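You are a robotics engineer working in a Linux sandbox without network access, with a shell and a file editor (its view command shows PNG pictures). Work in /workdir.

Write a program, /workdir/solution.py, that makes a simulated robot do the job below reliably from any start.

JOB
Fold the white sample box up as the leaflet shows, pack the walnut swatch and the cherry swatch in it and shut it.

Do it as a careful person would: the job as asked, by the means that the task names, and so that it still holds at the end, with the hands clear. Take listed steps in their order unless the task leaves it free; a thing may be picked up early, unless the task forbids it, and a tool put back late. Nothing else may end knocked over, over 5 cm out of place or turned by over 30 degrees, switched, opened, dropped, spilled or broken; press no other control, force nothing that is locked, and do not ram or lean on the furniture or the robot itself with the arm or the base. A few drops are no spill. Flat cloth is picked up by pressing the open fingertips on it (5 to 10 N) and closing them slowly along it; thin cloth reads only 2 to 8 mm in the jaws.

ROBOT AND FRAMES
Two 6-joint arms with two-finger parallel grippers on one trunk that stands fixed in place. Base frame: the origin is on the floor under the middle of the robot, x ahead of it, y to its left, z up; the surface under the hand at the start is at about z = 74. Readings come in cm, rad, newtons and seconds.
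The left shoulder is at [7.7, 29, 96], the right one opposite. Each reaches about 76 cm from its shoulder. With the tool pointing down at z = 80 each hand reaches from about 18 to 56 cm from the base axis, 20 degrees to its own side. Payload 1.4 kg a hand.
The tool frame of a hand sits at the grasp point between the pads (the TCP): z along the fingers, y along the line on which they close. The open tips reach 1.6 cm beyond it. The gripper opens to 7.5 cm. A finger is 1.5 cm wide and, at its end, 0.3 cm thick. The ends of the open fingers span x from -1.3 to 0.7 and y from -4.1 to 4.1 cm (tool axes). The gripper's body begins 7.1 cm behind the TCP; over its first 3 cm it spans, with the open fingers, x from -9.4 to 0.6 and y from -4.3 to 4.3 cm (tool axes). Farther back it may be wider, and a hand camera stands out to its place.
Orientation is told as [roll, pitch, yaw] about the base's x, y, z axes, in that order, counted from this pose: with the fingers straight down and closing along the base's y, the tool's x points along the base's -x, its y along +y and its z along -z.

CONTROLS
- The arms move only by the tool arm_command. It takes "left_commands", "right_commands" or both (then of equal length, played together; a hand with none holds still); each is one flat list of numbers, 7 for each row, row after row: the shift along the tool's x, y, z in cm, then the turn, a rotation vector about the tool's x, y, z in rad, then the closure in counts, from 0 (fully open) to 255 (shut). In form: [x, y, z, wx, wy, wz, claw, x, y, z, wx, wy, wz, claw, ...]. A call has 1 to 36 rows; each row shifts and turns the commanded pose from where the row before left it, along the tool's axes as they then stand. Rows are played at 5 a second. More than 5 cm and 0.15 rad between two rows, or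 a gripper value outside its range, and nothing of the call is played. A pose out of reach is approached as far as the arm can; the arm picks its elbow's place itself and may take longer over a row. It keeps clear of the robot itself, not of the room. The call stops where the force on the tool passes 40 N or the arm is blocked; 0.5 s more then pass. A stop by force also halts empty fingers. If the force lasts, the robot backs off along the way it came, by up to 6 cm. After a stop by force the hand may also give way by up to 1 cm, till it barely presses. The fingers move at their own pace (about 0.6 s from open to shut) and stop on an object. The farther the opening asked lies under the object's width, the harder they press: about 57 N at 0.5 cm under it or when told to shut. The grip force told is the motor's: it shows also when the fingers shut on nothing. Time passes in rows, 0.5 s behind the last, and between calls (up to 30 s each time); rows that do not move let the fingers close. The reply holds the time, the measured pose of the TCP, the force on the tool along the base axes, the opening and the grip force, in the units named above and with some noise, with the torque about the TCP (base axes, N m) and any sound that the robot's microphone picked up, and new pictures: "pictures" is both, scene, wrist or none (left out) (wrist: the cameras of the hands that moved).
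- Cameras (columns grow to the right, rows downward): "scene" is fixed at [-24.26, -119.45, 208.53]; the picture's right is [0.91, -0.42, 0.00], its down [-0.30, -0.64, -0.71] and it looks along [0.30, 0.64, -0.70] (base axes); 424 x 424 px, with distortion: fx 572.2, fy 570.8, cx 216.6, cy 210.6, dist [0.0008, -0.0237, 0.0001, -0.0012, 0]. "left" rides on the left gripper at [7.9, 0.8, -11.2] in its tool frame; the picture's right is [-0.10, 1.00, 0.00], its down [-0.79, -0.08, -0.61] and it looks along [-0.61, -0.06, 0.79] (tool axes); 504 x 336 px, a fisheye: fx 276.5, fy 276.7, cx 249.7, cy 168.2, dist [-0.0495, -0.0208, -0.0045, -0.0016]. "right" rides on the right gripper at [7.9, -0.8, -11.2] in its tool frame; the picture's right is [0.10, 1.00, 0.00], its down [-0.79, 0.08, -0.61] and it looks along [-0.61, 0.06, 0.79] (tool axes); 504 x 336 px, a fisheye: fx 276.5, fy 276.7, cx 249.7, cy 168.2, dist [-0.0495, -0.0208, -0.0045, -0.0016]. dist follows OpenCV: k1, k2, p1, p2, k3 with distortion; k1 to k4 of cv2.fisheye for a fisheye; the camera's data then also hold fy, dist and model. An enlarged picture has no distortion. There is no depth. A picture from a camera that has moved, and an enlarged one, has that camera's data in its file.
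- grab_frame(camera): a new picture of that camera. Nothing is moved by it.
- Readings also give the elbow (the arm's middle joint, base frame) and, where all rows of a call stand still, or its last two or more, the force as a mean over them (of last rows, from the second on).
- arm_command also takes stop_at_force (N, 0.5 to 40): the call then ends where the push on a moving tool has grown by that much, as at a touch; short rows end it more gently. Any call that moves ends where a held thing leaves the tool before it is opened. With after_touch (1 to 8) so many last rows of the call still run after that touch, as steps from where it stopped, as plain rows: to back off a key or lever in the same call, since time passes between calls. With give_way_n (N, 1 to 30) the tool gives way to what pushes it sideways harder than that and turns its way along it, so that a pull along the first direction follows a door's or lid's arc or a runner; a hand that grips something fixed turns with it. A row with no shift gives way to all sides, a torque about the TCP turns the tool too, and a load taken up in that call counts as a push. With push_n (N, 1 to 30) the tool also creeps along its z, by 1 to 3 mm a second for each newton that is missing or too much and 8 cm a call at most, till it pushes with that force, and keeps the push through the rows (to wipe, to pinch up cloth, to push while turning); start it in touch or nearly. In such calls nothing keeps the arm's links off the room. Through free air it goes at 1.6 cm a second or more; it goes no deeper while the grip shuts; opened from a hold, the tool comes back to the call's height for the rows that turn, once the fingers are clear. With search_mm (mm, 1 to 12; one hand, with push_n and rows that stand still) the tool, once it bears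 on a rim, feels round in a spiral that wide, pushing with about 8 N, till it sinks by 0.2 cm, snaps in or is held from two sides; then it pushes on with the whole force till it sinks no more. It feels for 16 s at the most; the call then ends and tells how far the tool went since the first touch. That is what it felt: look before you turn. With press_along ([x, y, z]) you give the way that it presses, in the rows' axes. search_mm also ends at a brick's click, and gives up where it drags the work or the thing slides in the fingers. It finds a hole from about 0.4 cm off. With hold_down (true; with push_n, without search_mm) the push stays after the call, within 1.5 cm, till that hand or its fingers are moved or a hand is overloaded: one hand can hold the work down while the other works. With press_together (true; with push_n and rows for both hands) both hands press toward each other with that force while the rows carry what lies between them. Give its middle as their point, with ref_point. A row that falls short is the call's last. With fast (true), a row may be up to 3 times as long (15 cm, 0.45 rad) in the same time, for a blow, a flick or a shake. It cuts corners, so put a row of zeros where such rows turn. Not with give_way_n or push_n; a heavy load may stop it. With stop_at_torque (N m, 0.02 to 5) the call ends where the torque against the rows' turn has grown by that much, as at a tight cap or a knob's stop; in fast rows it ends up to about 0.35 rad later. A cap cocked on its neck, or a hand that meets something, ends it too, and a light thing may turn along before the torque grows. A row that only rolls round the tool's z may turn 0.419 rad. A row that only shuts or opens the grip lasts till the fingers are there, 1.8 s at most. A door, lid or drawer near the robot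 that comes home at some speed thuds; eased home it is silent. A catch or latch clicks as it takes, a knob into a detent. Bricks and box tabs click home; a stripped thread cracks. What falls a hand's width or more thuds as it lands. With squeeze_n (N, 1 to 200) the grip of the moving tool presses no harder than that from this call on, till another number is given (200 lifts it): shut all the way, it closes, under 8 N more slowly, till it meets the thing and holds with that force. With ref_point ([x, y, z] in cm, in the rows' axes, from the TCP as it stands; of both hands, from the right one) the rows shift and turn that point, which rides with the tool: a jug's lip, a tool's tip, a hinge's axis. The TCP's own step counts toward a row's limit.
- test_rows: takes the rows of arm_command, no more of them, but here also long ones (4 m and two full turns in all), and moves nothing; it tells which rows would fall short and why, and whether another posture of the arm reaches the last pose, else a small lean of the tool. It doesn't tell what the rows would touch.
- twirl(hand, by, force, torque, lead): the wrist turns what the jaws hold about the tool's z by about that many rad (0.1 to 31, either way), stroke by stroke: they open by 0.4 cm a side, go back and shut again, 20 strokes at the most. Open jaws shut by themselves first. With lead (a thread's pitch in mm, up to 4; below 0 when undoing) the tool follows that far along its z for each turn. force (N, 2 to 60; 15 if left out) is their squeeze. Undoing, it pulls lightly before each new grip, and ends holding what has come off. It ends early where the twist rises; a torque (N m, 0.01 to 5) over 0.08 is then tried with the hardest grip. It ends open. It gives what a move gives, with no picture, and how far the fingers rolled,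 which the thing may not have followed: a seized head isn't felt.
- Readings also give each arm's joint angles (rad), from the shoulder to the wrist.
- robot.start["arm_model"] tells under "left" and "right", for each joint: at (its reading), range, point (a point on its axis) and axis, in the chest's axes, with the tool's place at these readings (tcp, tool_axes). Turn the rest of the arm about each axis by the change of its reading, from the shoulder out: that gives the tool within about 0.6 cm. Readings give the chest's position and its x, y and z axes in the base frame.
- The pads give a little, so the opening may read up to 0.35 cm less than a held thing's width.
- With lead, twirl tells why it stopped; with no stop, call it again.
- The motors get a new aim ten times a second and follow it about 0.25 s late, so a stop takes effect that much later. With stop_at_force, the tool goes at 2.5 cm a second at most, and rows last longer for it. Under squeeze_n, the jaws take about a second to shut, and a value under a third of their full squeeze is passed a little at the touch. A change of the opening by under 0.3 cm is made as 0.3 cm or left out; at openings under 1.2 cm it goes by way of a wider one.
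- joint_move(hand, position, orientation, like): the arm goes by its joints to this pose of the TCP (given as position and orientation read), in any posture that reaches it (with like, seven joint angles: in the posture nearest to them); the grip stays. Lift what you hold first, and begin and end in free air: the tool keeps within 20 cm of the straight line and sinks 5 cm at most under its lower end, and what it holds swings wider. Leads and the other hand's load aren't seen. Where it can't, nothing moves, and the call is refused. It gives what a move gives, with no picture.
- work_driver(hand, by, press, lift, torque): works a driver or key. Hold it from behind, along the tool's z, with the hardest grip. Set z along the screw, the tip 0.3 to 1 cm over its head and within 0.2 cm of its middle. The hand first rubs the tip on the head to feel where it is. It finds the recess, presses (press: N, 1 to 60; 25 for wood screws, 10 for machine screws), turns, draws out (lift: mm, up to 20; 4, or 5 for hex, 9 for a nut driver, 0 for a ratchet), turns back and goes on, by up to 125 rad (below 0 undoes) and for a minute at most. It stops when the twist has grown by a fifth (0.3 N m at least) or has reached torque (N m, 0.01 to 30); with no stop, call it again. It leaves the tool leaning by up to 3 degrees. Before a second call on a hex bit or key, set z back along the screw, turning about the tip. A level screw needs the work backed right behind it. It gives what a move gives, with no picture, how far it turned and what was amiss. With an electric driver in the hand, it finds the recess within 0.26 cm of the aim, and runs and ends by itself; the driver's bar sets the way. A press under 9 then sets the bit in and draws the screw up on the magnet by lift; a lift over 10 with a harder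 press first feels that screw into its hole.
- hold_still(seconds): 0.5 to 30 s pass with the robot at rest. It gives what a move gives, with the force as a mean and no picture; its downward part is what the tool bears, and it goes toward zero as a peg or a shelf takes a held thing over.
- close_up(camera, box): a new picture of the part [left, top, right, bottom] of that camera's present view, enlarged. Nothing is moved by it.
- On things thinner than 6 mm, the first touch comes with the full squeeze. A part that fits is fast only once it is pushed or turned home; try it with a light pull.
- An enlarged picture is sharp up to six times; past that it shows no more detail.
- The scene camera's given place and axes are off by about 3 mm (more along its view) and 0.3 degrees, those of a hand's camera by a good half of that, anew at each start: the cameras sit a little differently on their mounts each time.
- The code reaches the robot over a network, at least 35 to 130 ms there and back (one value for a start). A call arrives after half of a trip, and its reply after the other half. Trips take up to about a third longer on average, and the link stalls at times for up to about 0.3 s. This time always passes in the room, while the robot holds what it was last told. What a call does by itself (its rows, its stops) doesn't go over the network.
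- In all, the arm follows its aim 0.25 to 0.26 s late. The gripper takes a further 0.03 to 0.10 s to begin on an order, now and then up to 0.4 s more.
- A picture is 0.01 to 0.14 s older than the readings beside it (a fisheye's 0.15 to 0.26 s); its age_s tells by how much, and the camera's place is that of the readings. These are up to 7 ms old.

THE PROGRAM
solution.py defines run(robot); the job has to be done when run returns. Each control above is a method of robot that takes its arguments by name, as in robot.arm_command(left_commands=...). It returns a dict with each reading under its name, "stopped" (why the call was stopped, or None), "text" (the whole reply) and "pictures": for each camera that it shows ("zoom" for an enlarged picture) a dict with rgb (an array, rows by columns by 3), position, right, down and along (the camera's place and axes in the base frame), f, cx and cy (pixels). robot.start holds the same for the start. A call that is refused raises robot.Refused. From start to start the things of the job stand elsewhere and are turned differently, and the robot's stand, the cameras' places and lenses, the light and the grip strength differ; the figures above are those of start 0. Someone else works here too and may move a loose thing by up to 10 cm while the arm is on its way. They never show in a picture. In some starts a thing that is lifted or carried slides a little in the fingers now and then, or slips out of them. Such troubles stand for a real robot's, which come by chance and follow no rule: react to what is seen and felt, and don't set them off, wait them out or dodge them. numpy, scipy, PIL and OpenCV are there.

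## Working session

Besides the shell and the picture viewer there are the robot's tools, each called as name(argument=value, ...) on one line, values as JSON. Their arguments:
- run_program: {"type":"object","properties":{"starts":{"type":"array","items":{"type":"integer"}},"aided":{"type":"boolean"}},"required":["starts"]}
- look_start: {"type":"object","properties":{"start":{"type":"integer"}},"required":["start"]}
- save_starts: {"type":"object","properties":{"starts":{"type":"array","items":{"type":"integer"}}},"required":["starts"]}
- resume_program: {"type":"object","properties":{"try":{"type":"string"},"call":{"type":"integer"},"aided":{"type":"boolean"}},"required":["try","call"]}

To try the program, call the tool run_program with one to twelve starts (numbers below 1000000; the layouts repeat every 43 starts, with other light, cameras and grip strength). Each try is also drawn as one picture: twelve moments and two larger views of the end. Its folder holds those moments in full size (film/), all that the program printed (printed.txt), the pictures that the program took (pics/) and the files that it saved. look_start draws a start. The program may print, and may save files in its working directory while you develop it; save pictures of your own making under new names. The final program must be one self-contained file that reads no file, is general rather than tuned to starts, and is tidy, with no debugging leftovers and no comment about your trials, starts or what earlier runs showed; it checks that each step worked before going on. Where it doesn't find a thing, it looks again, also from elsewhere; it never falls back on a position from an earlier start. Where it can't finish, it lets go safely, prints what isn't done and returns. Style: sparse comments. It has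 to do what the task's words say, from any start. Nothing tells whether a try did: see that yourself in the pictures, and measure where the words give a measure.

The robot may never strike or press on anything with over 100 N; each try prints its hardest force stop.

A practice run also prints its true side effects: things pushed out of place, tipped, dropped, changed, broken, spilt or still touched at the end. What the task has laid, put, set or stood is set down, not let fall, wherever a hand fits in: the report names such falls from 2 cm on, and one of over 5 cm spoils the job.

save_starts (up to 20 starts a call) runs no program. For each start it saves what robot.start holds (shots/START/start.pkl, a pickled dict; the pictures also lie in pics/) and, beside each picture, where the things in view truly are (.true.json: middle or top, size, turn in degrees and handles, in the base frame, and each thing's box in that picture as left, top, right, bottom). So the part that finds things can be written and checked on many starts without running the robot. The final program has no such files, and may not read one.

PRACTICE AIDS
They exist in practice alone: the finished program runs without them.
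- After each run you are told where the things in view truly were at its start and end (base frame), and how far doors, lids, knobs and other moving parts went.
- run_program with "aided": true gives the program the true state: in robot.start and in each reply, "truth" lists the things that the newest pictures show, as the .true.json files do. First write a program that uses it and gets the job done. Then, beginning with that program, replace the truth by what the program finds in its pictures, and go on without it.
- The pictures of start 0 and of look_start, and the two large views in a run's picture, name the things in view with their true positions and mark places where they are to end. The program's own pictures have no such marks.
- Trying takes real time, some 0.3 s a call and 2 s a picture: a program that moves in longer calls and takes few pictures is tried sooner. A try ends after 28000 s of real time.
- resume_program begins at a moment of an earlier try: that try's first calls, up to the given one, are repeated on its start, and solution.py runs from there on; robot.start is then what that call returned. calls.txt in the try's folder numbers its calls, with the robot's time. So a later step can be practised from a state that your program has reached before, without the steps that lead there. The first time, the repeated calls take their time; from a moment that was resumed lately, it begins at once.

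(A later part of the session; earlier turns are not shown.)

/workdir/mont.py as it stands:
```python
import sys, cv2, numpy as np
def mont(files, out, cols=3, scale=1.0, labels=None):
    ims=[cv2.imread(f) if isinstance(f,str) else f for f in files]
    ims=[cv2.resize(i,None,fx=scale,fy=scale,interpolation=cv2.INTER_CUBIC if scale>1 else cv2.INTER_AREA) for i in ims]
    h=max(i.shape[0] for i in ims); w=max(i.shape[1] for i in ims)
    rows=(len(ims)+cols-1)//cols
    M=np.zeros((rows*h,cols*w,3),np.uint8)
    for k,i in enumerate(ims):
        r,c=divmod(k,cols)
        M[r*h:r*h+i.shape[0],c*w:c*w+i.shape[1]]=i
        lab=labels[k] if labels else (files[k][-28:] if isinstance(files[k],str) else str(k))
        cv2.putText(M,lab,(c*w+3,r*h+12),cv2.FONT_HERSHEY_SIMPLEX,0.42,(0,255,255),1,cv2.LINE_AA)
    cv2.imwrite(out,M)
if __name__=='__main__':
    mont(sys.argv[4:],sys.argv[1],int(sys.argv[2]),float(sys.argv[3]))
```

```bash
cd /workdir && cat src/80_job.py
```

```text
# The job

Chore = namedtuple('Chore', 'do task outcomes')  # the first outcome is the one hoped for


def chore(do, task, *details, outcomes):
    return Chore(do, lambda shape: task(shape, *details), outcomes)


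class Job(Mover):
    drives = 0  # how often the rolled wall has been driven down

    def work(self, lines, names):
        """Do the chores that lines(name) says are left, those of a name in one place, moving the box as needed."""
        tries, begun, do = Counter(), None, None
        while pending := {name: line for name in sorted(names, key=lambda name: name != begun) if (line := lines(name))}:
            tasks = {}
            for name, line in pending.items():
                shape, tasks[name] = self.box.shape(), []
                for _, task, outcomes in line:
                    tasks[name].append(task(shape))
                    shape = shape.folded(outcomes[0])
            name = next((name for name in tasks if self.ease(
                tasks[name], max(FAIR + 0.2 * (name != begun) - 0.25 * tries[name, None], BARE))), None)
            if name and pending[name][0].do == do and tries[name, do] == 3:
                name = None
            begun = name or next(iter(tasks))
            do, _, outcomes = pending[name][0] if name else (None, None, [{}])
            tries[begun, do] += 1
            if tries[begun, do] > 7:
                raise Trouble(f'the {begun} would not stay folded' if name else f'the {begun} is out of reach')
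            unchanged = {crease: self.box.angle(crease) for crease in outcomes[0]}
            try:
                if name:
                    task = tasks[name][0]
                    task.liking += self.random.normal(0, 0.1 * (tries[name, do] - 1), len(task.liking))
                    plan = self.plan(task)
                    self.trace_plan(name, do, plan)  # DEV
                    do(task, plan)
                    self.let_go(*self.arms.values())
                    self.inspect(*outcomes, unchanged)
                else:
                    self.relocate(list(tasks.values()))
            except (Trouble, self.robot.Refused) as trouble:
                self.trace_trouble(trouble)  # DEV
                self.withdraw()
                if name:
                    self.inspect(unchanged, *outcomes)
                else:
                    self.locate()
            self.trace_done()  # DEV

    def finish(self, lines, names):
        """As work, with a last look at each of these creases, since folding one may have upset another."""
        for _ in range(3):
            self.work(lines, names)
            for name in names:
                self.inspect(*({name: self.box.angle(name) - less} for less in (0, 20, 45)))
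            if not any(map(lines, names)):
                return
        raise Trouble('the flaps would not stay folded')

    def prepare(self, task, plan):
        """Set the helping hand and bring the working one to its first step; gives it with its steps."""
        arm, other, shape = plan.arm, self.other(plan.arm), self.box.shape()
        if plan.help is None:
            self.park(other)
        elif not other.holding:
            self.hold(other, task.helper.way(shape, plan.help)[0])
        self.reach(arm, task.way(shape, plan.option)[0], wait=2)
        self.confirm(arm)
        return arm, task.way(self.box.shape(), plan.option)

    def pinch_up(self, task, plan):
        arm, steps = self.prepare(task, plan)
        self.near(arm, steps[1])
        self.go(arm, steps[2:4], pace=2)
        self.grip(arm, 0, wait=1, squeeze_n=18)
        shift = (arm.where(steps[4].point) - steps[4].at) * [1, 1, 0]
        steps = [step._replace(at=step.at + shift) for step in steps]
        self.go_shut(arm, steps[4:9], pace=3)
        self.go(arm, steps[9:], pace=3, wait=2, squeeze_n=200)

    def carry_over(self, task, plan):
        arm, steps = self.prepare(task, plan)
        self.near(arm, steps[1])
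        self.go(arm, steps[2:3])
        self.follow({arm: steps[3:-4]}, gain=0.5 if task.stroke is raise_front else 0.7, tries=3)
        self.go(arm, steps[-4:], pace=3, wait=1)

    def turn_ear(self, task, plan):
        arm, steps = self.prepare(task, plan)
        if self.box.angle(plan.option[0]) < 70:
            self.near(arm, steps[1])
            self.follow({arm: steps[2:9]}, gain=0.5)
            self.go(arm, steps[9:12], pace=3)
        self.go(arm, steps[12:14], pace=3)
        self.follow({arm: steps[14:15] * 2})
        self.go(arm, steps[15:], pace=3, wait=2)

    def roll_over(self, task, plan):
        arm, steps = self.prepare(task, plan)
        self.clicks = self.drives = 0
        self.near(arm, steps[1])
        self.follow({arm: steps[2:-3]}, gain=0.5)
        for squeeze in (25, 35, 45, 55):
            if arm.width > 1.15:
                self.go_shut(arm, steps[-3:-2], wait=5, squeeze_n=squeeze)
        for squeeze, push in ((12, 14), (6, 10)):
            self.go_shut(arm, [steps[-3]._replace(force=-push * Z)], pace=1.5, wait=4, squeeze_n=squeeze)
        self.go(arm, steps[-2:-1], wait=1, squeeze_n=200)
        self.go(arm, steps[-1:], pace=3, wait=2)

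    def lock(self, task, plan):
        arm, steps = self.prepare(task, plan)
        self.near(arm, steps[1])
        for i in (2, 3, 4):
            self.go_shut(arm, steps[i:i + 1], pace=1.5, wait=4, squeeze_n=12)
            shift = (arm.where(steps[i].point) - steps[i].at) * [1, 1, 0]
            steps = [step._replace(at=step.at + shift) for step in steps]
        self.go(arm, steps[5:6], wait=1, squeeze_n=200)
        self.go(arm, steps[6:8], pace=3, wait=2)
        self.near(arm, steps[8], 0.12)
        for step in steps[9:13]:
            self.go(arm, [step], pace=1.5, wait=2)
            self.trace(arm, step, step.at - arm.where(step.point))  # DEV
            if arm.where()[2] < self.table + WALL - 0.8:
                break
        else:
            self.drives += 1
        self.go(arm, steps[13:], pace=3, wait=2)

    def lift(self, task, plan):
        arm, steps = self.prepare(task, plan)
        self.near(arm, steps[1], 0.3)
        self.grip(arm, 0, wait=0, squeeze_n=9)
        self.follow({arm: steps[3:-4]}, gain=0.4)
        self.go(arm, steps[-4:-2], pace=2.5)
        self.go(arm, steps[-2:], pace=2.5, wait=2, squeeze_n=200)

    def swing(self, task, plan):
        arm, steps = self.prepare(task, plan)
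        self.go(arm, steps[1:2], wait=1)
        self.follow({arm: steps[2:-4]}, gain=0.4)
        self.go(arm, steps[-4:], pace=2.5, wait=2)

    def shut(self, task, plan):
        other, half = self.other(plan.arm), {'lid': 63, 'back': 90, 'tuck': self.box.angle('tuck')}
        self.reach(other, task.helper.way(self.box.shape(), plan.help)[0], wait=2)
        self.confirm(other)
        tuck = task.helper.way(self.box.shape().folded(half), plan.help)
        self.near(other, tuck[1])
        self.go(other, tuck[2:3])
        other.holding = tuck[2]
        arm, swing = self.prepare(task, plan)
        self.go(arm, swing[1:2], wait=1)
        self.follow({arm: swing[2:11]}, gain=0.4)
        other.holding = None
        self.go(other, [tuck[1], *tuck[3:6]], wait=2)
        self.box.expect(half, 4)
        self.box.may_have_moved(0.5, 2)
        self.look(other, half, reach=0)
        if self.box.angle('back') + self.box.angle('lid') < 140:
            raise Trouble('the lid has slipped off the fingers')
        shape = self.box.shape()
        swing, tuck, v = task.way(shape, plan.option), task.helper.way(shape, plan.help), shape.R[0, :, 1]
        self.near(other, tuck[6])
        self.follow({other: tuck[7:9]}, gain=0.5)
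        self.go(arm, swing[11:14], pace=3)
        self.near(arm, swing[14])
        backing = [swing[15]._replace(force=-v * (v @ step.force)) for step in tuck[9:-3]]
        self.follow({other: tuck[9:-3], arm: backing}, gain=0.5)
        self.go(arm, [swing[14], swing[13], swing[16]], pace=3)
        self.near(arm, swing[17], 0.4)
        self.follow({arm: swing[18:]}, pace=2)
        self.follow({other: tuck[-3:]}, pace=2)
        arm.holding = swing[-1]

    def press_flush(self, task, plan):
        arm, steps = self.prepare(task, plan)
        self.near(arm, steps[1])
        for step in steps[2:-2]:
            self.go(arm, [step], pace=1.5, wait=1)
            self.trace(arm, step, step.at - arm.where(step.point))  # DEV
            if arm.where(step.point)[2] < steps[-2].at[2] + 0.15:
                break
        self.go(arm, steps[-2:], pace=2, wait=3)

    def flap_chores(self, name):
        limit, enough, rests = FLAPS[name.split()[-1]]
        ears = [ear for ear in EARS if BLANK[ear][0] == name]
        outcomes = [{name: rest} | dict.fromkeys(ears, bent) for rest, bent in rests]
        line = [chore(self.pinch_up, nipping, name, outcomes=[{name: 14}]),
                chore(self.carry_over, sweeping, name, limit, outcomes=outcomes)]
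        return line[np.searchsorted([RAISED, enough], self.box.angle(name)):]

    def ear_chores(self, name):
        side = BLANK[name][0]
        done = self.box.angle(name) > 70 and (self.box.angle(side) > 78 or 'back' in name)
        outcomes = [{name: ear, side: wall} for ear, wall in ((90, 87), (90, 68), (60, 85), (25, 85))]
        return [] if done else [chore(self.turn_ear, turning_in, name, outcomes=outcomes)]

    def front_chores(self, name):
        def folds(*angles):
            return [dict(zip(FRONT, three)) for three in angles]

        line = [chore(self.pinch_up, nipping, 'inner', outcomes=[{'inner': 12}]),
                chore(self.carry_over, fronting, raise_front, outcomes=folds((47, 36, 18), (25, 20, 15))),
                chore(self.roll_over, fronting, roll_front, outcomes=folds((90, 79, 100), (51, 50, 62), (15, 32, 40))),
                chore(self.lock, locking, outcomes=folds((90, 88, 91), (51, 52, 61)))]
        front, top, inner = (self.box.angle(name) for name in FRONT)
        if name == 'inner':
            return line[:int(inner < RAISED)]
        if front > 75:
            return [] if self.drives > (0 if self.clicks >= 2 else 2) else line[3:]
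        return line[2 if front > 30 or curled(self.box.shape()) else int(front + top + inner > RAISED):]

    def lid_chores(self, name):
        def folds(*angles):
            return [dict(zip(LID, some)) for some in angles]

        tuck = self.box.angle('tuck')
        line = [chore(self.lift, lifting, outcomes=folds((14, 0))),
                chore(self.swing, swinging, False, outcomes=folds((34, 0, min(tuck, 46)), (22, 0, tuck))),
                chore(self.shut, swinging, True,
                      outcomes=folds((88, 94, 86), (87, 81, 92), (38, 38, 65), (50, 45, 65), (38, 20, 55))),
                chore(self.press_flush, closing, outcomes=folds((88, 94, 86), (87, 82, 90), (50, 45, 65)))]
        back, lid = self.box.angle('back'), self.box.angle('lid')
        stage = np.searchsorted([RAISED, 25, 160, 177.5] if tuck > 72 else [RAISED, 25], back + lid)
        if name == 'back wall':
            return line[stage:3] if stage < 2 else []
        return line[stage:]

    def steps(self):
        """Yields what is to be done next, and does it."""
        yield 'finding the things'
        self.survey()
        self.deliver(self.aside)
        yield 'folding the box'
        self.work(self.front_chores, ['inner'])
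        self.work(self.flap_chores, SIDES)
        self.finish(self.ear_chores, EARS)
        self.work(self.front_chores, ['front wall'])
        self.finish(self.flap_chores, WINGS + ['tuck'])
        self.work(self.lid_chores, ['back wall'])
        yield 'packing the swatches'
        self.pack()
        yield 'shutting the lid'
        self.work(self.lid_chores, ['lid'])


RAISED = 7
FLAPS = {'side': (180, 78, ((87, -36), (84, -20), (70, 0), (50, 0), (30, 0))),
         'wing': (180, 86, ((93, 0), (75, 0), (55, 0), (35, 0))),
         'tuck': (108, 40, ((53, 0), (35, 0)))}  # how far to bend, where it must stay, where it and its ears may stay


def run(robot):
    job, step = Job(robot), None
    try:
        for step in job.steps():
            pass
    except (Trouble, robot.Refused) as trouble:
        print(f'Not done from {step} on: {trouble}.')
        with suppress(Trouble, robot.Refused):
            job.withdraw()
    for arm in job.arms.values():
        with suppress(Trouble, robot.Refused):
            job.park(arm)
```

```bash
cd /workdir && cat src/75_eyes.py
```

```text
# Looking

class Swatch:
    def __init__(self, pose, floor, shade):
        self.pose, self.floor, self.shade = pose, floor, shade

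    @property
    def block(self):
        return np.array([*self.pose[:2], self.floor + SWATCH[2] / 2]), SWATCH / 2, turn(Z, self.pose[2])


def swatch_border(pose, floor):
    return oblong(*SWATCH[:2])[0] @ turn(Z, pose[2]).T + [*pose[:2], floor]


def evidence(box):
    return box.found - 1.5 * box.missed


def sound(box, odds=1.3):
    return box.found > 40 and box.found > odds * box.missed


class Eyes(Hands):
    fresh = False  # nothing has touched the box since it was last seen as a whole

    def fit(self, views, folds, pose=None):
        box = self.box.fitted(views[0], folds, pose)
        for view in views[1:]:
            found, missed = box.found, box.missed
            box = box.fitted(view, {name: box.angle(name) for name in folds}, sigma=3)
            box.found, box.missed = box.found + found, box.missed + missed
        return box

    def match(self, views, guesses, reach=14):
        """The box fitted to pictures from each guess of its creases, and sought if it is not where it was."""
        fits = [self.fit(views, folds) for folds in guesses]
        best = max(fits, key=evidence)
        for i, folds in enumerate(guesses if reach and best.found < 2.5 * best.missed else ()):
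            self.box.place(views[0], self.box.x)
            pose, _ = search(views[:1], box_rim(self.box.shape().folded(folds)), paler, self.box.pose, reach, 36, 0.4)
            moved = self.fit(views, folds, pose)
            if sound(moved) and evidence(moved) > max(evidence(fits[i]), 0) + 30:
                fits[i] = moved
        return fits

    def look(self, arm, folds={}, reach=14):
        self.view = self.snap(arm)
        box, = self.match([self.view], [folds], reach)
        self.trace_look(self.view, box, [folds])  # DEV
        if sound(box):
            self.adopt(box)
        self.box.place(self.view, self.box.x)
        return box

    def wood(self, view):
        """The table's colour in a view."""
        grid = np.stack(np.meshgrid(np.arange(18., 80, 2), np.arange(-50., 50, 2), [self.table]), -1).reshape(-1, 3)
        colours = view.colours(grid[None, self.inland(grid) > 2])[0]
        tone = colours[:, 2] - colours[:, 0]
        return np.nanmedian(colours[tone <= np.nanpercentile(tone, 40)], 0)

    def suggest(self, view, box, guesses):
        """Angles of the guessed creases that put card where a view is white, and cut edges or table where it is brown."""
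        names, starts, view = list(guesses[0]), np.array([list(folds.values()) for folds in guesses]), deepcopy(view)
        box.place(view, box.x)
        for swatch in self.swatches:
            view.blank_out(*swatch.block)
        shape, eye, moving = box.shape(), view.eye, CARRIED[[NAMES.index(name) for name in names]].any(0)
        rim = np.flatnonzero(moving[EDGE_PANEL])[::4]
        swept = np.vstack([shape.folded(dict(zip(names, angles))).edge(rim, 0 * rim)[0]
                           for angles in self.random.uniform(starts.min(0) - 15, starts.max(0) + 15, (60, len(names)))])
        within = np.zeros(view.tone.shape, np.uint8)
        cv2.fillConvexPoly(within, cv2.convexHull(view.project(swept)[0].clip(-999, 1999).astype(np.int32)), 1)
        pixels = np.argwhere(cv2.dilate(within, np.ones((9, 9))) & np.isfinite(view.tone))
        chosen = tuple(self.random.permutation(pixels)[:9000].T)
        rays = view.rays[chosen] @ view.M.T
        area = (view.project(swept.mean(0))[1] / view.f) ** 2 * max(len(pixels) / 9000, 1)
        faces = view.colours(shape.edge(RIM, 0 * RIM)[0][None] * 0.8 + 0.2 * shape.t[0])[0]
        card, wood = np.nanpercentile(faces[:, 2] - faces[:, 0], 60), self.wood(view) @ [-1, 0, 1]
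        brown = np.nan_to_num((card - view.tone) / max(card - wood, 0.15))
        brown = np.clip(1.6 * brown + cv2.morphologyEx(brown, cv2.MORPH_TOPHAT, np.ones((5, 5))) - 0.55, 0, 1)[chosen]
        ground = eye + rays * ((self.table - eye[2]) / np.minimum(rays[:, 2], -0.01))[:, None]
        leaflet = block_gap(with_radii(np.linspace(ground, (ground + eye) / 2, 8, axis=1), 0), *self.things['leaflet'])
        bare = (1 - brown) * (self.inland(ground) > 1) * (ground[:, 0] > 19) * (leaflet > 1.5)
        still = shape.cast(eye, rays, ~moving)

        def misfit(angles):
            first, cut = shape.folded(dict(zip(names, angles))).cast(eye, rays, moving, still)
            return area * np.where(np.isinf(first), bare, np.abs(cut - brown)).sum()
        return [dict(zip(names, angles)) for angles in likeliest(misfit, starts, self.random)]

    def confirm(self, arm):
        """Check from where a hand is that the box still stands as planned with."""
        before = self.box.pose
        self.box.may_have_moved(0.3, 1)
        box = self.look(arm)
        if norm((self.box.pose - before) * [1, 1, 0.2]) > 2 or box.missed > max(box.found, 30) and not self.fresh:
            raise Trouble('the box is not where it was')

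    def peer(self, target, tried, names=(), distance=27):
        """Bring a camera to a place apart from the tried ones where it sees a point and these creases; gives its arm."""
        shapes, choices = self.shapes(), []
        task = Task(shapes[0], gaze, product([target], distance + np.array([0, -5, 6]), range(-120, 121, 30), (0, 15, 30, 45)))
        task.room = np.min([card_room(task.steps, {0: shape}, ()) - 1 for shape in shapes], 0)
        eyes = task.steps.tcp[:, 0] + task.steps.R[:, 0] @ [7.9, 0, -11.2]
        merits = [(shapes[0].insight(eye, target, names) if names else 0) - abs(far - distance) / 8 - lean / 60
                  - max(16 - shapes[0].gap(with_radii(eye[None], 0)), 0) / 3 - sum(max(3 - norm(eye - e) / 6, 0) for e in tried)
                  for eye, (_, far, _, lean) in zip(eyes, task.options)]
        for arm in self.arms.values():
            good, room, _ = self.rate(arm, task)
            for i in good[room > 0.9]:
                step, = task.way(shapes[0], task.options[i])
                choices.append((0.4 * norm(arm.solve(step)[0] - arm.q) - merits[i], i, arm.hand, step))
        for _, i, hand, step in sorted(choices)[:4]:
            tried.append(eyes[i])
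            self.let_go(*self.arms.values())
            with suppress(Trouble):
                self.park(self.other(self.arms[hand]))
                self.reach(self.arms[hand], step, wait=2)
                return self.arms[hand]

    def locate(self, arm=None):
        """Find the box again: from where a hand is, else from better places."""
        self.box.may_have_moved(0.4, 1.5)
        self.fresh, tried = False, []
        if not arm or not sound(self.look(arm), 2.5):
            for distance in (27, 27, 33, 33, 33):
                if (arm := self.peer(self.box.shape().t[0], tried, distance=distance)) and sound(self.look(arm)):
                    self.fresh = True
                    return
            raise Trouble('the box cannot be made out')

    def inspect(self, *guesses):
        """Find out where the box is and which guess of some creases holds, from as many places as it takes."""
        names, tried, self.fresh = list(guesses[0]), [], False
        guesses = self.doubts = [{name: folds[name] for name in names} for folds in guesses]
        scores = 25.0 * (np.arange(len(guesses)) == 0)
        self.box.expect({name: angle for name in NAMES if abs(angle := self.box.angle(name)) > 20}, 1.2)
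        self.box.expect(guesses[0], 5)
        for attempt, distance in enumerate((27, 27, 27, 33, 33, 33)):
            shape = self.box.shape()
            middle = np.mean([shape.at(name, *np.mean(BLANK[name][3][0], 0)) for name in names], 0)
            if not (arm := self.peer(0.75 * middle + 0.25 * shape.t[0], tried, names, distance)):
                continue
            self.box.may_have_moved(0.4, 1.5)
            views = self.snap(arm), self.snap(arm, NARROW)
            fits = self.match(views, guesses)
            best = max(fits, key=evidence)
            if not sound(best, 10 if best.shape().differs(shape) else 5):
                more = self.suggest(views[1], best, guesses)
                fits += [self.fit(views, folds, best.pose) for folds in more]
                guesses, scores = guesses + more, np.r_[scores, [scores.max() - 60] * len(more)]
            if sound(max(fits, key=evidence)):
                scores = scores + [evidence(box) for box in fits]
                order = np.argsort(-scores)[:6]
                fits, scores = [fits[i] for i in order], scores[order]
                guesses = [{name: box.angle(name) for name in names} for box in fits]
                lead = scores[0] - max((s for s, box in zip(scores, fits) if box.shape().differs(fits[0].shape())), default=-1e3)
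                self.fresh = sound(fits[0])
                if self.fresh:
                    self.adopt(fits[0])
            self.trace_inspect(views, fits, scores, names)  # DEV
            if self.fresh and (lead > 60 and sound(fits[0], 3) or attempt >= 2):
                self.box.expect(guesses[0], 1.2)
                self.doubts = []
                return
        raise Trouble('the box cannot be made out')

    def survey(self):
        """Find the blank, the leaflet, the table's edges and the swatches."""
        self.things['leaflet'] = leaflet_block([45, 0, 0], TABLE, 200)
        self.box.put([38, 10, 0], 20, 90)
        views = []
        for x, y, z, yaw, lean in ((30, 26, 104, -12, 38), (35, 14, 96, 70, 8), (33, 22, 97, 20, 25)):
            for arm in sorted(self.arms.values(), key=lambda arm: -arm.side * arm.where()[1]):
                if y < 20:
                    self.park(self.other(arm))
                R = down(arm.side * yaw, lean, arm.side * yaw)
                self.reach(arm, Step(np.array([x, arm.side * y, z]), R, ZERO), wait=2)
                views.append(self.snap(arm))
            fits = []
            for view in (view for view in views if view.arm.hand == 'left'):
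                pose, _ = search([view], box_rim(self.box.shape()), paler, self.box.pose, 28, 180, 0.4)
                fits.append(self.box.fitted(view, pose=pose))
            if len(views) > 2 and max(map(evidence, fits)) > 120:
                break
        else:
            raise Trouble('the blank was not found')
        self.box.put(max(fits, key=evidence).pose, 2, 5)
        for view in views * 2:
            if sound(box := self.box.fitted(view)):
                self.adopt(box)
        for view in views:
            self.box.place(view, self.box.x * ~np.isin(np.arange(len(self.box.x)), self.box.own(view.arm)[6:12]))
        shape = self.box.shape()
        self.top = table_outline(views, shape)
        pose, merit = search(views, leaflet_rim(self.table), paler, np.array([60, 15, 0]), 30, 45, 0.4,
                             lambda places: shape.gap(with_radii(places[:, None] + self.table * Z, 0)) > 2)
        self.things['leaflet'] = leaflet_block(pose, self.table, LEAFLET[0] if merit > 0.3 else 200)
        self.trace_survey(views, pose, merit)  # DEV
        self.find_swatches(views)

    def spot(self, view, pose, reach, floor):
        """The likeliest swatch near a pose in a view, apart from the known ones; None if there is none."""
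        def allowed(places):
            apart = [block_gap(with_radii(places[:, None] + s.block[0] * Z, 0), *s.block) > 2 for s in self.swatches]
            return np.all([self.inland(places) > 1, places[:, 0] > 16, *apart], 0)

        for swatch in self.swatches:
            view.blank_out(*swatch.block)
        wood = self.wood(view)
        pose, _ = search([view], swatch_rim(floor, True), redder_than(wood), pose, reach, 90, 0.4, allowed)
        pose, merit = search([view], swatch_rim(floor), redder_than(wood), pose, 1.5, 12, 0.1)
        self.trace_spot(view, pose, merit)  # DEV
        if merit > 0.62:
            points, out = swatch_rim(floor)(view, pose)
            inside = (points - 0.5 * out) @ turn(Z, pose[2]).T + [*pose[:2], 0]
            return Swatch(pose, floor, np.nanmedian((view.colours(inside[None]) - wood) @ [1, 0, -1]))

    def note(self, swatch):
        self.swatches.append(swatch)
        self.things[swatch] = swatch.block

    def forget(self, swatch):
        self.swatches.remove(swatch)
        del self.things[swatch]

    def review(self):
        """Look at each swatch from close by, so that their shades compare."""
        for swatch in list(self.swatches):
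            self.forget(swatch)
            self.find_swatches(first=[swatch.pose[:2]])

    def find_swatches(self, views=(), first=()):
        """Look till both swatches are known."""
        def more():
            yield from sorted(views, key=lambda view: view.arm.side)
            for x, y in (*first, (52, -16), (30, -20), (48, 5), (45, -35), (28, 5), (40, 30), (62, -10), (25, -35)):
                if arm := self.peer(np.array([x, y, self.table]), [], distance=30):
                    self.look(arm)
                    yield self.view

        views_left = more()
        while len(self.swatches) < 2:
            view = next(views_left, None)
            if view is None:
                raise Trouble('a swatch was not found')
            while len(self.swatches) < 2 and (swatch := self.spot(view, np.array([42, -5, 0]), 40, self.table)):
                self.note(swatch)
```

```bash
cd /workdir && cat src/30_see.py src/35_find.py; sleep 240; cat /tmp/d1.txt /tmp/d2.txt
```

```text
# Pictures

class View:
    """An undistorted picture with its camera; what the robot itself hides is blanked out."""

    def __init__(self, picture, balls):
        self.rgb, self.f = picture['rgb'], picture['f']
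        self.centre = np.array([picture['cx'], picture['cy']])
        self.eye = np.array(picture['position'], float)
        self.M = np.array([picture['right'], picture['down'], picture['along']], float).T
        soft = cv2.GaussianBlur(self.rgb, (0, 0), 1.5).astype(np.float32)
        top, low = soft.max(2), soft.min(2)
        dark = ((top < 0.45 * np.percentile(top, 90)) & (top - low < 0.25 * top + 6)).astype(np.uint8)
        square = np.ones((7, 7), np.uint8)
        dark = cv2.morphologyEx(dark, cv2.MORPH_OPEN, square)
        self.rays = unit(np.dstack([*(np.indices(top.shape)[::-1] - self.centre[:, None, None]), np.full(top.shape, self.f)]))
        for *middle, radius in balls:
            local = (middle - self.eye) @ self.M
            dark |= self.rays @ local > np.sqrt(max(local @ local - radius ** 2, 0))
        parts = cv2.connectedComponents(np.pad(cv2.dilate(dark, square), 1, constant_values=1))[1]
        self.log = cv2.GaussianBlur(np.log(self.rgb.astype(np.float32) + 8), (0, 0), 0.7)
        lines = cv2.morphologyEx(self.log[..., 1], cv2.MORPH_BLACKHAT, np.ones((5, 5)))
        self.log[parts[1:-1, 1:-1] == parts[0, 0]] = np.nan
        self.tone = self.log[..., 2] - self.log[..., 0] - 0.6 * lines  # high on card, low on wood and on cut edges

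    def blank_out(self, middle, half, R):
        corners, depth = self.project(middle + (np.array(list(product((-1, 1), repeat=3))) * (half + 0.4)) @ R.T)
        if depth.min() > 2:
            for image in (self.log, self.tone):
                cv2.fillConvexPoly(image, cv2.convexHull(corners.astype(np.int32)), [np.nan] * 3)

    def colours(self, points):
        """Log colours at an array of points of two dimensions."""
        return sample(self.log, np.clip(self.project(points)[0], -9, 9999))

    def project(self, points):
        local = (points - self.eye) @ self.M
        return self.f * local[..., :2] / np.maximum(local[..., 2:], 1e-3) + self.centre, local[..., 2]

    def slope(self, points, normals):
        """How far each point's image moves along its normal, per cm that the point moves."""
        local = (points - self.eye) @ self.M
        depth = np.maximum(local[:, 2:], 1e-3)
        return np.column_stack([normals, -np.sum(normals * local[:, :2] / depth, 1)]) @ self.M.T * self.f / depth

    def borders(self, shape):
        """Border samples that show in the picture: index, point, pixel and the normal towards the brown side."""
        idx, face, brown = shape.seen(self.eye, 0.7 / self.f)
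        P, out, up = shape.edge(idx, face)
        uv, depth = self.project(P)
        normal = unit(self.project(P + 0.05 * cross(up, out))[0] - uv)[:, ::-1] * [1, -1]
        normal *= np.sign(dot(normal, self.project(P + 0.05 * brown)[0] - uv))[:, None]
        ok = (depth > 4) & (uv > 3).all(1) & (uv < np.array(self.rgb.shape[1::-1]) - 3).all(1)
        return idx[ok], P[ok], uv[ok], normal[ok]

    def edges(self, uv, normal, reach):
        """Offset and strength of the likeliest fall from light to dark along each normal."""
        steps = np.arange(-np.ceil(reach.max()) - 1.5, np.ceil(reach.max()) + 1.6, 0.5)
        line = sample(self.tone, uv[:, None] + steps[None, :, None] * normal[:, None])
        fall = np.nan_to_num(line[:, :-4] - line[:, 4:])
        before, here, after, steps = fall[:, :-2], fall[:, 1:-1], fall[:, 2:], steps[3:-3]
        peak = (here >= before) & (here > after) & (before > 0) & (after > 0) & (np.abs(steps) <= reach[:, None])
        score = np.where(peak, np.minimum(here, 0.2) * np.exp(-0.5 * (steps / reach[:, None]) ** 2), 0)
        best = np.arange(len(uv)), score.argmax(1)
        bend = np.minimum(before[best] - 2 * here[best] + after[best], -1e-6)
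        return steps[best[1]] + 0.25 * (before[best] - after[best]) / bend, score[best] / 0.2


def sample(image, uv):
    return cv2.remap(image, np.asarray(uv, np.float32), None, cv2.INTER_LINEAR, borderValue=[np.nan] * 4)


class Tracker:
    """Kalman filter over the box's place, its creases, and each arm's joint offsets and camera mount."""
    SHIFT, TURN, FOLD = slice(0, 3), slice(3, 6), slice(6, 6 + len(NAMES))
    last = None  # the joint angles of the last picture

    def __init__(self, table):
        self.x = np.zeros(self.FOLD.stop + 36)
        self.x[2] = table
        arm = np.r_[rad([1, 1, 1, 1.5, 1.5, 2]), np.zeros(6), [0.15] * 3, rad([0.2] * 3)]
        self.C = np.diag(np.r_[2, 2, 0.2, 0, 0, 0.1, np.zeros(len(NAMES)), arm, arm] ** 2)

    def own(self, arm):
        """The states of an arm: joint offsets, their part that holds for one picture only, and the camera mount."""
        return self.FOLD.stop + 18 * HANDS.index(arm.hand) + np.arange(18)

    def doubt(self, index, sigma, value=None):
        """Forget what is known of these states."""
        self.C[index, :], self.C[:, index] = 0, 0
        where = np.arange(len(self.x))[index]
        self.C[where, where] = np.square(sigma)
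        if value is not None:
            self.x[index] = value

    @property
    def pose(self):
        return np.array([*self.x[:2], deg(self.x[5])])

    def put(self, pose, shift, degrees):
        self.doubt([0, 1, 5], [shift, shift, rad(degrees)], [*pose[:2], rad(pose[2])])

    def may_have_moved(self, shift, degrees):
        self.C[[0, 1, 5], [0, 1, 5]] += np.square([shift, shift, rad(degrees)])

    def expect(self, folds, sigma):
        for name, degrees in folds.items():
            self.doubt(self.FOLD.start + NAMES.index(name), rad(sigma), rad(degrees))

    def angle(self, name):
        return deg(self.x[self.FOLD][NAMES.index(name)])

    def shape(self, x=None):
        x = self.x.copy() if x is None else x
        return Shape(rv(x[3:6] * [1, 1, 0]) @ rv(x[5] * Z), x[:3], x[self.FOLD])

    def place(self, view, x):
        """Put the view's camera where the state says it is; returns the twists that would move it."""
        own = x[self.own(view.arm)]
        p, R, points, axes = view.arm.fk(view.q + own[:6] + own[6:12])
        view.eye, view.M = p + R @ (view.mount[0] + own[12:15]), R @ rv(own[15:]) @ view.mount[1]
        joints = np.column_stack([axes, cross(points, axes)])
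        return np.vstack([joints, joints, np.column_stack([np.zeros((3, 3)), R.T]),
                          np.column_stack([R.T, cross(view.eye, R.T)])])

    def jacobian(self, view, x, shape, idx, P, normal):
        twists = np.zeros((len(x), 6))
        twists[self.own(view.arm)] = -self.place(view, x)
        twists[self.SHIFT, 3:] = np.eye(3)
        twists[self.TURN] = np.column_stack([np.eye(3), cross(x[:3], np.eye(3))])
        hinges = np.einsum('nij,nj->ni', shape.R, HINGE)
        twists[self.FOLD] = np.column_stack([hinges, cross(np.einsum('nij,nj->ni', shape.R, CREASE) + shape.t, hinges)])
        slope = view.slope(P, normal)
        J = np.column_stack([cross(P, slope), slope]) @ twists.T
        J[:, self.FOLD] *= CARRIED[:, EDGE_PANEL[idx]].T
        return J, norm(slope, axis=1)

    def fitted(self, view, folds={}, pose=None, sigma=5):
        """A copy that has started from a guess and matched the blank's borders to a hand's picture.

        Its found and missed count the border samples in sight that the picture does and does not bear out.
        """
        new = deepcopy(self)
        if not np.array_equal(view.q, self.last):
            new.doubt(self.own(view.arm)[6:12], rad(0.25), 0)
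        new.expect(folds, sigma)
        new.last = view.q
        if pose is not None:
            new.put(pose, 0.7, 2)
        new.found = new.missed = 0
        x, C = new.x.copy(), new.C
        for share in (1, 0.7, 0.45, 0.25, 0.12, 0.05, 0, 0):
            shape = self.shape(x)
            self.place(view, x)
            idx, P, uv, normal = view.borders(shape)
            if len(idx) < 10:
                return new
            J, scale = self.jacobian(view, x, shape, idx, P, normal)
            noise = np.hypot(0.4, 0.05 * scale)
            wide = np.sqrt(np.sum(J @ (share ** 2 * new.C + C * (share < 0.3)) * J, 1))
            reach = np.minimum(2.5 * wide + 4 * noise, 45)
            offset, strength = view.edges(uv, normal, reach)
            rest, spread = offset, np.maximum(reach / 4, noise)
            for _ in range(4):
                weight = (strength > 0.25) / (8 * spread ** 2 + 8 * rest ** 2)
                A = J.T @ (weight[:, None] * J)
                C = new.C @ np.linalg.inv(np.eye(len(x)) + A @ new.C)
                step = new.x - x + C @ (J.T @ (weight * offset) + A @ (x - new.x))
                rest = offset - J @ step
            x = x + step
        new.x, new.C = x, (C + C.T) / 2
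        matched = ((strength > 0.25) & (np.abs(rest) < 2.5 * noise))[np.isfinite(sample(view.tone, uv[None])[0])]
        new.found, new.missed = matched.sum(), (~matched).sum()
        return new


# Finding things

SWATCH = np.array([11, 4.8, 1.7])
LEAFLET = np.array([42, 29.7, 63.3])  # width, height and slope in degrees


def paler(inner, outer):
    step = inner - outer
    return np.minimum(step[..., 2] + 0.15, step[..., 2] - step[..., 0])


def redder_than(wood):
    red = np.array([2, -2, 0], np.float32)
    return lambda inner, outer: np.maximum(inner @ red - np.maximum(outer @ red, wood @ red), -0.03)


def search(views, rim, contrast, pose, reach, swing, finest=0.2, allowed=lambda places: True):
    """The pose (x, y, yaw) near a given one at which a thing's rim stands out best, and how much it does.

    rim(view, pose) gives points of the rim and their outward directions, about the thing's upright axis.
    """
    step, merit = np.clip(reach / 8, finest, 1.0), 0
    while step >= finest:
        ticks = step * np.arange(-np.ceil(reach / step), np.ceil(reach / step) + 1)
        grid = np.stack(np.meshgrid(pose[0] + ticks, pose[1] + ticks, [0]), -1).reshape(-1, 1, 3)
        rims = [(view, *(a[::1 + int(len(a) * step / 60)] for a in rim(view, pose))) for view in views]
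        notch = deg(step / max(norm(points[:, :2], axis=1).max(initial=1) for _, points, _ in rims)) * 1.4
        yaws = pose[2] + notch * np.arange(-np.ceil(swing / notch), np.ceil(swing / notch) + 1)
        total, count = np.zeros((2, len(yaws), len(grid)))
        for (i, yaw), (view, points, out) in product(enumerate(yaws), rims):
            if len(points):
                inner, outer = (view.colours(grid + (points + off * out) @ turn(Z, yaw).T)
                                for off in (-0.2 - 0.5 * step, 0.2 + step))
                value = np.clip(contrast(inner, outer) / 0.15, -1, 1)
                total[i] += np.nansum(value, 1)
                count[i] += np.where(np.isnan(value), 0.5, 1).sum(1)
        score = np.where(allowed(grid[:, 0]), total / (count + 1), -1)
        i, j = np.unravel_index(score.argmax(), score.shape)
        pose, merit = np.array([*grid[j, 0, :2], yaws[i]]), score[i, j]
        reach, swing, step = 1.5 * step, 1.5 * notch, step / 2.4
    return pose, merit


def oblong(length, width):
    rows = [(start + f * size * way, out) for start, way, size, out in
            zip(*borders(mirrored([(length / 2, -width / 2), (length / 2, width / 2)])))
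            for f in (np.arange(int(size)) + 0.5) / int(size)]
    return np.pad(np.array(rows), ((0, 0), (0, 0), (0, 1))).swapaxes(0, 1)


def swatch_rim(floor, rough=False):
    """A block shows its lower border towards the eye and its upper border away from it."""
    points, out = oblong(*SWATCH[:2])

    def rim(view, pose):
        eye = (view.eye - [*pose[:2], 0]) @ turn(Z, pose[2])
        return points + np.outer(floor + SWATCH[2] * np.where(rough, 0.5, dot(eye - points, out) < 0), Z), out
    return rim


def box_rim(shape):
    def rim(view, pose):
        R = turn(Z, pose[2])
        upright = Shape(np.eye(3), shape.t[0] * Z, shape.angles)
        idx, face, _ = upright.seen((view.eye - [*pose[:2], 0]) @ R, 0.02)
        return upright.edge(idx, face)[:2]
    return rim


def leaflet_rim(table):
    """The lower part of the leaflet, about the middle of its foot; it leans back along x."""
    points, out = oblong(*LEAFLET[1::-1])
    points = points + LEAFLET[1] / 2 * U
    low, R = points[:, 0] < 8, turn(V, -LEAFLET[2])
    return lambda view, pose: (points[low] @ R.T + table * Z, out[low] @ R.T)


def leaflet_block(pose, table, width=LEAFLET[0]):
    R = turn(Z, pose[2]) @ turn(V, -LEAFLET[2])
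    return np.array([*pose[:2], table]) + R @ [LEAFLET[1] / 2, 0, -3], np.array([LEAFLET[1] / 2, width / 2, 3]), R


def table_outline(views, shape):
    """The convex hull of what has the colour of the table around the blank."""
    grid = np.stack(np.meshgrid(np.arange(5., 90), np.arange(-75., 76), [shape.t[0, 2]]), -1)[:, :, 0]
    points, out, _ = shape.edge(np.flatnonzero(~EDGE_JOINED), 0)
    votes = np.zeros(grid.shape[:2])
    for view in views:
        card, beside = view.colours(points + np.multiply.outer([-2, 3], out))
        if np.isfinite(card + beside)[:, 0].sum() > 40:
            wood = np.nanmedian(beside, 0)
            red, green, blue = np.moveaxis(view.colours(grid) - wood, -1, 0)
            browner = (red - blue) / ((wood - np.nanmedian(card, 0)) @ [1, 0, -1])
            alike = (np.abs(browner - 0.2) < 0.65) & (np.abs(red - green) < 0.1) & (green > -0.7)
            votes += np.where(np.isnan(red), 0, alike - 0.6) / norm(grid - view.eye, axis=2) ** 3
    wood = votes > 0
    wood |= shape.gap(with_radii(grid[:, :, None], 0)) < 2
    _, parts = cv2.connectedComponents(cv2.morphologyEx(wood.astype(np.uint8), cv2.MORPH_OPEN, np.ones((7, 7))))
    middle = parts[np.unravel_index(norm(grid - shape.t[0], axis=2).argmin(), wood.shape)]
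    return borders(cv2.convexHull(grid[parts == middle][:, :2].astype(np.float32))[:, 0])


def likeliest(misfit, guesses, random):
    """The angles within the range of some guesses that have the least misfit."""
    tried, limits, n = {}, (guesses.min(0) - 15, guesses.max(0) + 15), guesses.shape[1]

    def cost(angles):
        if (key := tuple(np.clip(angles, *limits).round(1))) not in tried:
            tried[key] = misfit(key) + 0.3 * np.minimum(np.abs(guesses - key) / 30, 1).sum(1).min()
        return tried[key]

    def leaders(count):
        found = []
        for key in sorted(tried, key=tried.get):
            if len(found) < count and all(np.abs(np.subtract(key, other)).max() > 12 for other in found):
                found.append(key)
        return np.array(found)

    for angles in [*guesses, *random.uniform(*limits, (40 * n * n, n))]:
        cost(angles)
    ways = [*np.eye(n), *np.diff(np.eye(n), axis=0)]
    for count, step in ((6, 6), (4, 4), (3, 2)):
        for angles in leaders(count):
            for way in ways + ways[:n]:
                angles = min((angles + k * step * way for k in range(-3, 4)), key=cost).clip(*limits)
    return leaders(3)


38 gave up in ears the near back ear is out of reach
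   sim 291 s, real 57 s; MOVE 2 slide 6 CARRY [ 2 NUDGE 0 TROUBLE 8 LIMIT 0 NO GAZE 0
3 finished
   sim 811 s, real 116 s; MOVE 7 slide 11 CARRY [ 4 NUDGE 0 TROUBLE 0 LIMIT 2 NO GAZE 0
25 finished
   sim 816 s, real 229 s; MOVE 5 slide 10 CARRY [ 4 NUDGE 0 TROUBLE 0 LIMIT 0 NO GAZE 0
9 finished
   sim 723 s, real 90 s; MOVE 5 slide 7 CARRY [ 3 NUDGE 0 TROUBLE 0 LIMIT 0 NO GAZE 0
11 finished
   sim 811 s, real 116 s; MOVE 5 slide 11 CARRY [ 4 NUDGE 0 TROUBLE 0 LIMIT 2 NO GAZE 0
31 finished
   sim 764 s, real 179 s; MOVE 5 slide 7 CARRY [ 4 NUDGE 0 TROUBLE 0 LIMIT 1 NO GAZE 0
```

```bash
cd /workdir && grep -v "eye" /tmp/dry/38/log.txt | cut -c1-220 | head -70; python3 - <<'E'
import pickle
G=pickle.load(open('/workdir/dev/geo.pkl','rb'))
for n in sorted(G): print(n, G[n])
E
```

```text
== survey (real 0 s, cpu 0 s)
   note [ 23.8  -9.5 -25. ] shade 0.00
   note [ 37.6 -14.1 -27. ] shade 1.00
== clear (real 0 s, cpu 0 s)
#0 CARRY [ 23.8  -9.5 -25. ] shade 0.00 -> [ 50 -37   0]
   note [ 42. -28.   0.] shade 0.00
   to [ 42 -28]
#11 CARRY [ 37.6 -14.1 -27. ] shade 1.00 -> [ 50 -37   0]
   note [ 50. -37.   0.] shade 1.00
   to [ 50 -37]
== inner (real 1 s, cpu 1 s)
#21 MOVE [ 28.4  12.  -16. ] -> [29. 10.  0.]
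  #21 slide [ 0.6 -2.   0. ] 16
      2 hands -> [29.06  9.92 -3.71]
  #32 slide [-0.06  0.08  0.  ] 4
      2 hands -> [29.05  9.68 -0.61]
#42 = t=57  None | est (29.1 9.7 -1)
#42 PINCH_UP inner: left ('inner', 1.2, -1, -14) merit 1.50 help None
#51 = t=79  None | est (29.1 9.7 -1)inner=12
== sides (real 4 s, cpu 4 s)
#51 PINCH_UP far side: left ('far side', 0, 1, -14) merit 1.50 help None
#60 = t=100  None | est (29.1 9.7 -1)inner=12 FS=14
#60 CARRY_OVER far side: right ('far side', 180, -5.5, -1, 28, (12, 32)) merit 0.86 help (('base', np.float64(-1.5), 6), 25, 7.5, 60, 0, 60)
#87 = t=133  None | est (29.1 9.7 -1)inner=12 FFE=-36 FBE=-36
#87 MOVE [29.05  9.68 -0.61] -> [29. 14. 60.]
  #87 slide [-0.05  4.32  0.  ] 61
      2 hands -> [28.7  11.07 11.49]
  #98 slide [0.3  2.93 0.  ] 49
      2 hands -> [30.17 13.58 45.87]
  #113 slide [-1.17  0.42  0.  ] 14
      2 hands -> [28.47 13.79 56.04]
  #125 slide [0.53 0.21 0.  ] 4
   ROUTE None 1.9 s
   ROUTE None 1.8 s
   ROUTE None 1.7 s
#129 TROUBLE Trouble('no free way for the right arm') t=197  None
#133 = t=203  None | est (28.5 13.8 56)inner=12 FFE=-36 FBE=-36
#133 PINCH_UP near side: left ('near side', -5.5, -1, -14) merit 1.08 help None
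#141 = t=220  None | est (28.5 13.8 56)inner=12 FFE=-36 FBE=-36 NS=14
#141 CARRY_OVER near side: right ('near side', 180, -5.5, -1, -14, (12, 12)) merit 0.70 help (('base', np.float64(5.0), 3), 25, 7.5, 180, 28, 180)
#167 = t=255  None | est (28.5 13.8 56)inner=12 FFE=-36 FBE=-36 NFE=-36 NBE=-36
== ears (real 35 s, cpu 35 s)
#167 TROUBLE Trouble('there is no place for the box where both hands reach it') t=255  None
#171 = t=264  None | est (28.5 13.8 56)inner=12 FFE=-36 FBE=-36 NFE=-36 NBE=-36
#171 TROUBLE Trouble('there is no place for the box where both hands reach it') t=264  None
#174 = t=268  None | est (28.5 13.8 56)inner=12 FFE=-36 FBE=-36 NFE=-36 NBE=-36
#174 TROUBLE Trouble('there is no place for the box where both hands reach it') t=268  None
#177 = t=272  None | est (28.5 13.8 56)inner=12 FFE=-36 FBE=-36 NFE=-36 NBE=-36
#177 TROUBLE Trouble('there is no place for the box where both hands reach it') t=272  None
#180 = t=275  None | est (28.5 13.8 56)inner=12 FFE=-36 FBE=-36 NFE=-36 NBE=-36
#180 TROUBLE Trouble('there is no place for the box where both hands reach it') t=275  None
#183 = t=279  None | est (28.5 13.8 56)inner=12 FFE=-36 FBE=-36 NFE=-36 NBE=-36
#183 TROUBLE Trouble('there is no place for the box where both hands reach it') t=279  None
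#186 = t=283  None | est (28.5 13.8 56)inner=12 FFE=-36 FBE=-36 NFE=-36 NBE=-36
#186 TROUBLE Trouble('there is no place for the box where both hands reach it') t=283  None
#189 = t=287  None | est (28.5 13.8 56)inner=12 FFE=-36 FBE=-36 NFE=-36 NBE=-36
GAVE UP in ears Trouble('the near back ear is out of reach') t=287  None
END t=291  None
0 {'leaflet': array([57.30833333, 22.70833333,  6.75307289]), 'near': np.float64(15.0), 'right': np.float64(-46.0)}
1 {'leaflet': array([60.58333333, 25.25      , 13.50614578]), 'near': np.float64(14.0), 'right': np.float64(-40.0)}
2 {'leaflet': array([ 68.25      ,  15.6       , -12.09271192]), 'near': np.float64(22.0), 'right': np.float64(-19.0)}
3 {'leaflet': array([71.2       , 12.89166667, 11.30747089]), 'near': np.float64(25.0), 'right': np.float64(-18.0)}
4 {'leaflet': array([54.18333333, 26.88333333,  0.78524103]), 'near': np.float64(15.0), 'right': np.float64(-51.0)}
5 {'leaflet': array([56.70833333, 24.1       ,  0.        ]), 'near': np.float64(9.0), 'right': np.float64(-45.0)}
6 {'leaflet': array([73.7       , 15.58333333, -1.72753027]), 'near': np.float64(26.0), 'right': np.float64(-14.0)}
7 {'leaflet': array([69.48333333, 20.925     , 16.49006171]), 'near': np.float64(23.0), 'right': np.float64(-50.0)}
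8 {'leaflet': array([ 65.5       ,   6.3       , -12.72090475]), 'near': np.float64(21.0), 'right': np.float64(-22.0)}
9 {'leaflet': array([75.2       , -0.65833333, -2.3557231 ]), 'near': np.float64(26.0), 'right': np.float64(-43.0)}
10 {'leaflet': array([59.475     , 18.38333333,  9.73698882]), 'near': np.float64(18.0), 'right': np.float64(-21.0)}
11 {'leaflet': array([66.9       , 29.28333333,  5.96783186]), 'near': np.float64(25.0), 'right': np.float64(-14.0)}
12 {'leaflet': array([ 59.74166667,  19.475     , -13.50614578]), 'near': np.float64(12.0), 'right': np.float64(-57.0)}
13 {'leaflet': array([54.1       , 20.88333333, -3.76915696]), 'near': np.float64(18.0), 'right': np.float64(-2.0)}
14 {'leaflet': array([49.14166667, 32.48333333, 11.77861551]), 'near': np.float64(5.0), 'right': np.float64(-8.0)}
15 {'leaflet': array([74.5       , 23.75      ,  5.65373544]), 'near': np.float64(29.0), 'right': np.float64(-31.0)}
16 {'leaflet': array([65.425, 14.7  ,  0.   ]), 'near': np.float64(17.0), 'right': np.float64(-53.0)}
17 {'leaflet': array([56.39166667, 24.825     , -3.61210876]), 'near': np.float64(10.0), 'right': np.float64(-45.0)}
18 {'leaflet': array([54.525     , 29.175     ,  1.57048207]), 'near': np.float64(12.0), 'right': np.float64(-7.0)}
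19 {'leaflet': array([56.69166667, 15.6       ,  3.14096414]), 'near': np.float64(12.0), 'right': np.float64(-44.0)}
20 {'leaflet': array([66.3       , 23.35833333, -5.96783186]), 'near': np.float64(22.0), 'right': np.float64(-6.0)}
21 {'leaflet': array([55.99166667,  7.23333333,  5.65373544]), 'near': np.float64(14.0), 'right': np.float64(-5.0)}
22 {'leaflet': array([63.8       ,  8.125     , -2.82686772]), 'near': np.float64(16.0), 'right': np.float64(-21.0)}
23 {'leaflet': array([60.70833333, 15.20833333,  0.        ]), 'near': np.float64(19.0), 'right': np.float64(-46.0)}
24 {'leaflet': array([74.70833333, 11.725     ,  0.15704821]), 'near': np.float64(26.0), 'right': np.float64(-45.0)}
25 {'leaflet': array([56.69166667, 17.70833333, -8.48060317]), 'near': np.float64(8.0), 'right': np.float64(-56.0)}
26 {'leaflet': array([61.85833333, 21.49166667,  9.73698882]), 'near': np.float64(17.0), 'right': np.float64(-20.0)}
27 {'leaflet': array([53.86666667, 33.125     ,  5.96783186]), 'near': np.float64(11.0), 'right': np.float64(-4.0)}
28 {'leaflet': array([54.28333333, 11.69166667, -1.57048207]), 'near': np.float64(16.0), 'right': np.float64(3.0)}
29 {'leaflet': array([64.2       , 23.99166667,  5.33963903]), 'near': np.float64(16.0), 'right': np.float64(-52.0)}
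30 {'leaflet': array([66.00833333, 15.71666667, -6.12488007]), 'near': np.float64(19.0), 'right': np.float64(-52.0)}
31 {'leaflet': array([68.98333333, 28.69166667, -5.33963903]), 'near': np.float64(16.0), 'right': np.float64(-44.0)}
32 {'leaflet': array([63.525     , 19.775     , -5.65373544]), 'near': np.float64(21.0), 'right': np.float64(-8.0)}
33 {'leaflet': array([60.125     ,  4.89166667, 20.41626688]), 'near': np.float64(11.0), 'right': np.float64(-58.0)}
34 {'leaflet': array([ 57.775     ,  26.01666667, -13.03500116]), 'near': np.float64(14.0), 'right': np.float64(5.0)}
35 {'leaflet': array([76.75833333,  2.5       , -1.57048207]), 'near': np.float64(26.0), 'right': np.float64(-12.0)}
36 {'leaflet': array([55.05      ,  9.775     ,  2.98391593]), 'near': np.float64(15.0), 'right': np.float64(-66.0)}
37 {'leaflet': array([66.76666667, 34.3       ,  9.73698882]), 'near': np.float64(24.0), 'right': np.float64(-9.0)}
38 {'leaflet': array([51.19166667,  7.625     ,  8.16650675]), 'near': np.float64(11.0), 'right': np.float64(-9.0)}
39 {'leaflet': array([71.175     , 17.34166667,  2.1986749 ]), 'near': np.float64(23.0), 'right': np.float64(-14.0)}
```

```bash
cd /workdir && cat dev/m2.py; cat dev/env.py; ls shots | tr '\n' ' '
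```

```text
exec(open('dev/env.py').read())
# merit map: STATE 'expr for task(s)' yaws...
c = restore(sys.argv[1]); shape = c.box.shape()
if os.environ.get('PRE'): exec(os.environ['PRE'])
tasks = eval(sys.argv[2]); tasks = tasks if isinstance(tasks, list) else [tasks]
if not os.environ.get('KEEP'): c.things = {}
ys = np.arange(-18, 19, 4.); xs = np.arange(29, 48, 2.); rows = [[] for _ in xs]
for yaw in map(float, sys.argv[3:]):
    for row, x in zip(rows, xs):
        row.append(''.join('%2d' % min(10 * m, 15) if (m := c.ease(tasks, 0.05, *motion(shape.t[0], np.array([x, y, shape.t[0, 2]]) - shape.t[0], yaw - c.box.pose[2]), 1.2)) > 0 else ' .' for y in ys))
print('   ', ' | '.join('%-20s' % ('yaw ' + y) for y in sys.argv[3:]))
for x, row in zip(xs, rows): print('%2d ' % x, ' | '.join(row))
import glob, json
for f in sorted(glob.glob('/workdir/src/[0-8]*.py')) + ['/workdir/dev/dbg.py']: exec(compile(open(f).read(), f, 'exec'))
from mont import mont
def loadpic(png):
    d=json.load(open(png[:-4]+'.json')); d={k:(np.array(v) if isinstance(v,list) else v) for k,v in d.items()}
    d['rgb']=cv2.imread(png)[...,::-1].copy(); return d
def truths(s):
    d=json.load(open(glob.glob(f'/workdir/shots/{s}/pics/*scene.true.json')[0])); d=d if isinstance(d,list) else d['things']
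    return {t['name']:t for t in d}
def unfish(pic, f=117.):
    K=np.array([[pic['f'],0,pic['cx']],[0,pic['fy'],pic['cy']],[0,0,1.]]); P=np.array([[f,0,252],[0,f,252],[0,0,1.]])
    m=cv2.fisheye.initUndistortRectifyMap(K,np.array(pic['dist'],float),np.eye(3),P,(504,504),cv2.CV_32FC1)
    return dict(pic,rgb=cv2.remap(pic['rgb'],*m,cv2.INTER_LINEAR),f=f,cx=252,cy=252)
0 1 10 11 12 13 14 15 16 17 18 19 2 20 21 22 23 24 25 26 27 28 29 3 30 31 32 33 34 35 36 37 38 39 4 5 6 7 8 9 
```

look_start(start=38)

```text
time_s: 0.0
left_position: [35.81, 16.41, 95.34]
left_orientation: [-0.007, 0.0, -0.002]
left_wrist_force: [0.2, 0.2, -0.5]
left_moment: [0.0, 0.0, -0.02]
left_gripper_width: 7.51
left_grip_force: 0.1
left_joint angles: [0.375, 0.37, 0.0, 1.491, 1.278, 1.566, 0.375]
left_elbow: [16.81, 25.8, 120.6]
right_position: [31.67, -10.42, 95.36]
right_orientation: [0.012, -0.003, 0.002]
right_wrist_force: [0.0, -0.5, -0.2]
right_moment: [0.03, -0.02, 0.0]
right_gripper_width: 7.51
right_grip_force: 0.1
right_joint angles: [0.572, 0.328, 0.0, 1.546, 1.258, 1.562, 0.572]
right_elbow: [14.81, -24.3, 120.97]
chest position: [-0.01, 0.0, 96.0]
chest axes: [[1.0, 0.0, 0.0], [0.0, 1.0, 0.0], [0.0, 0.0, 1.0]]
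pictures: runs/074_start38/pics/000_scene.png, runs/074_start38/pics/000_right.png, runs/074_start38/pics/000_left.png
```

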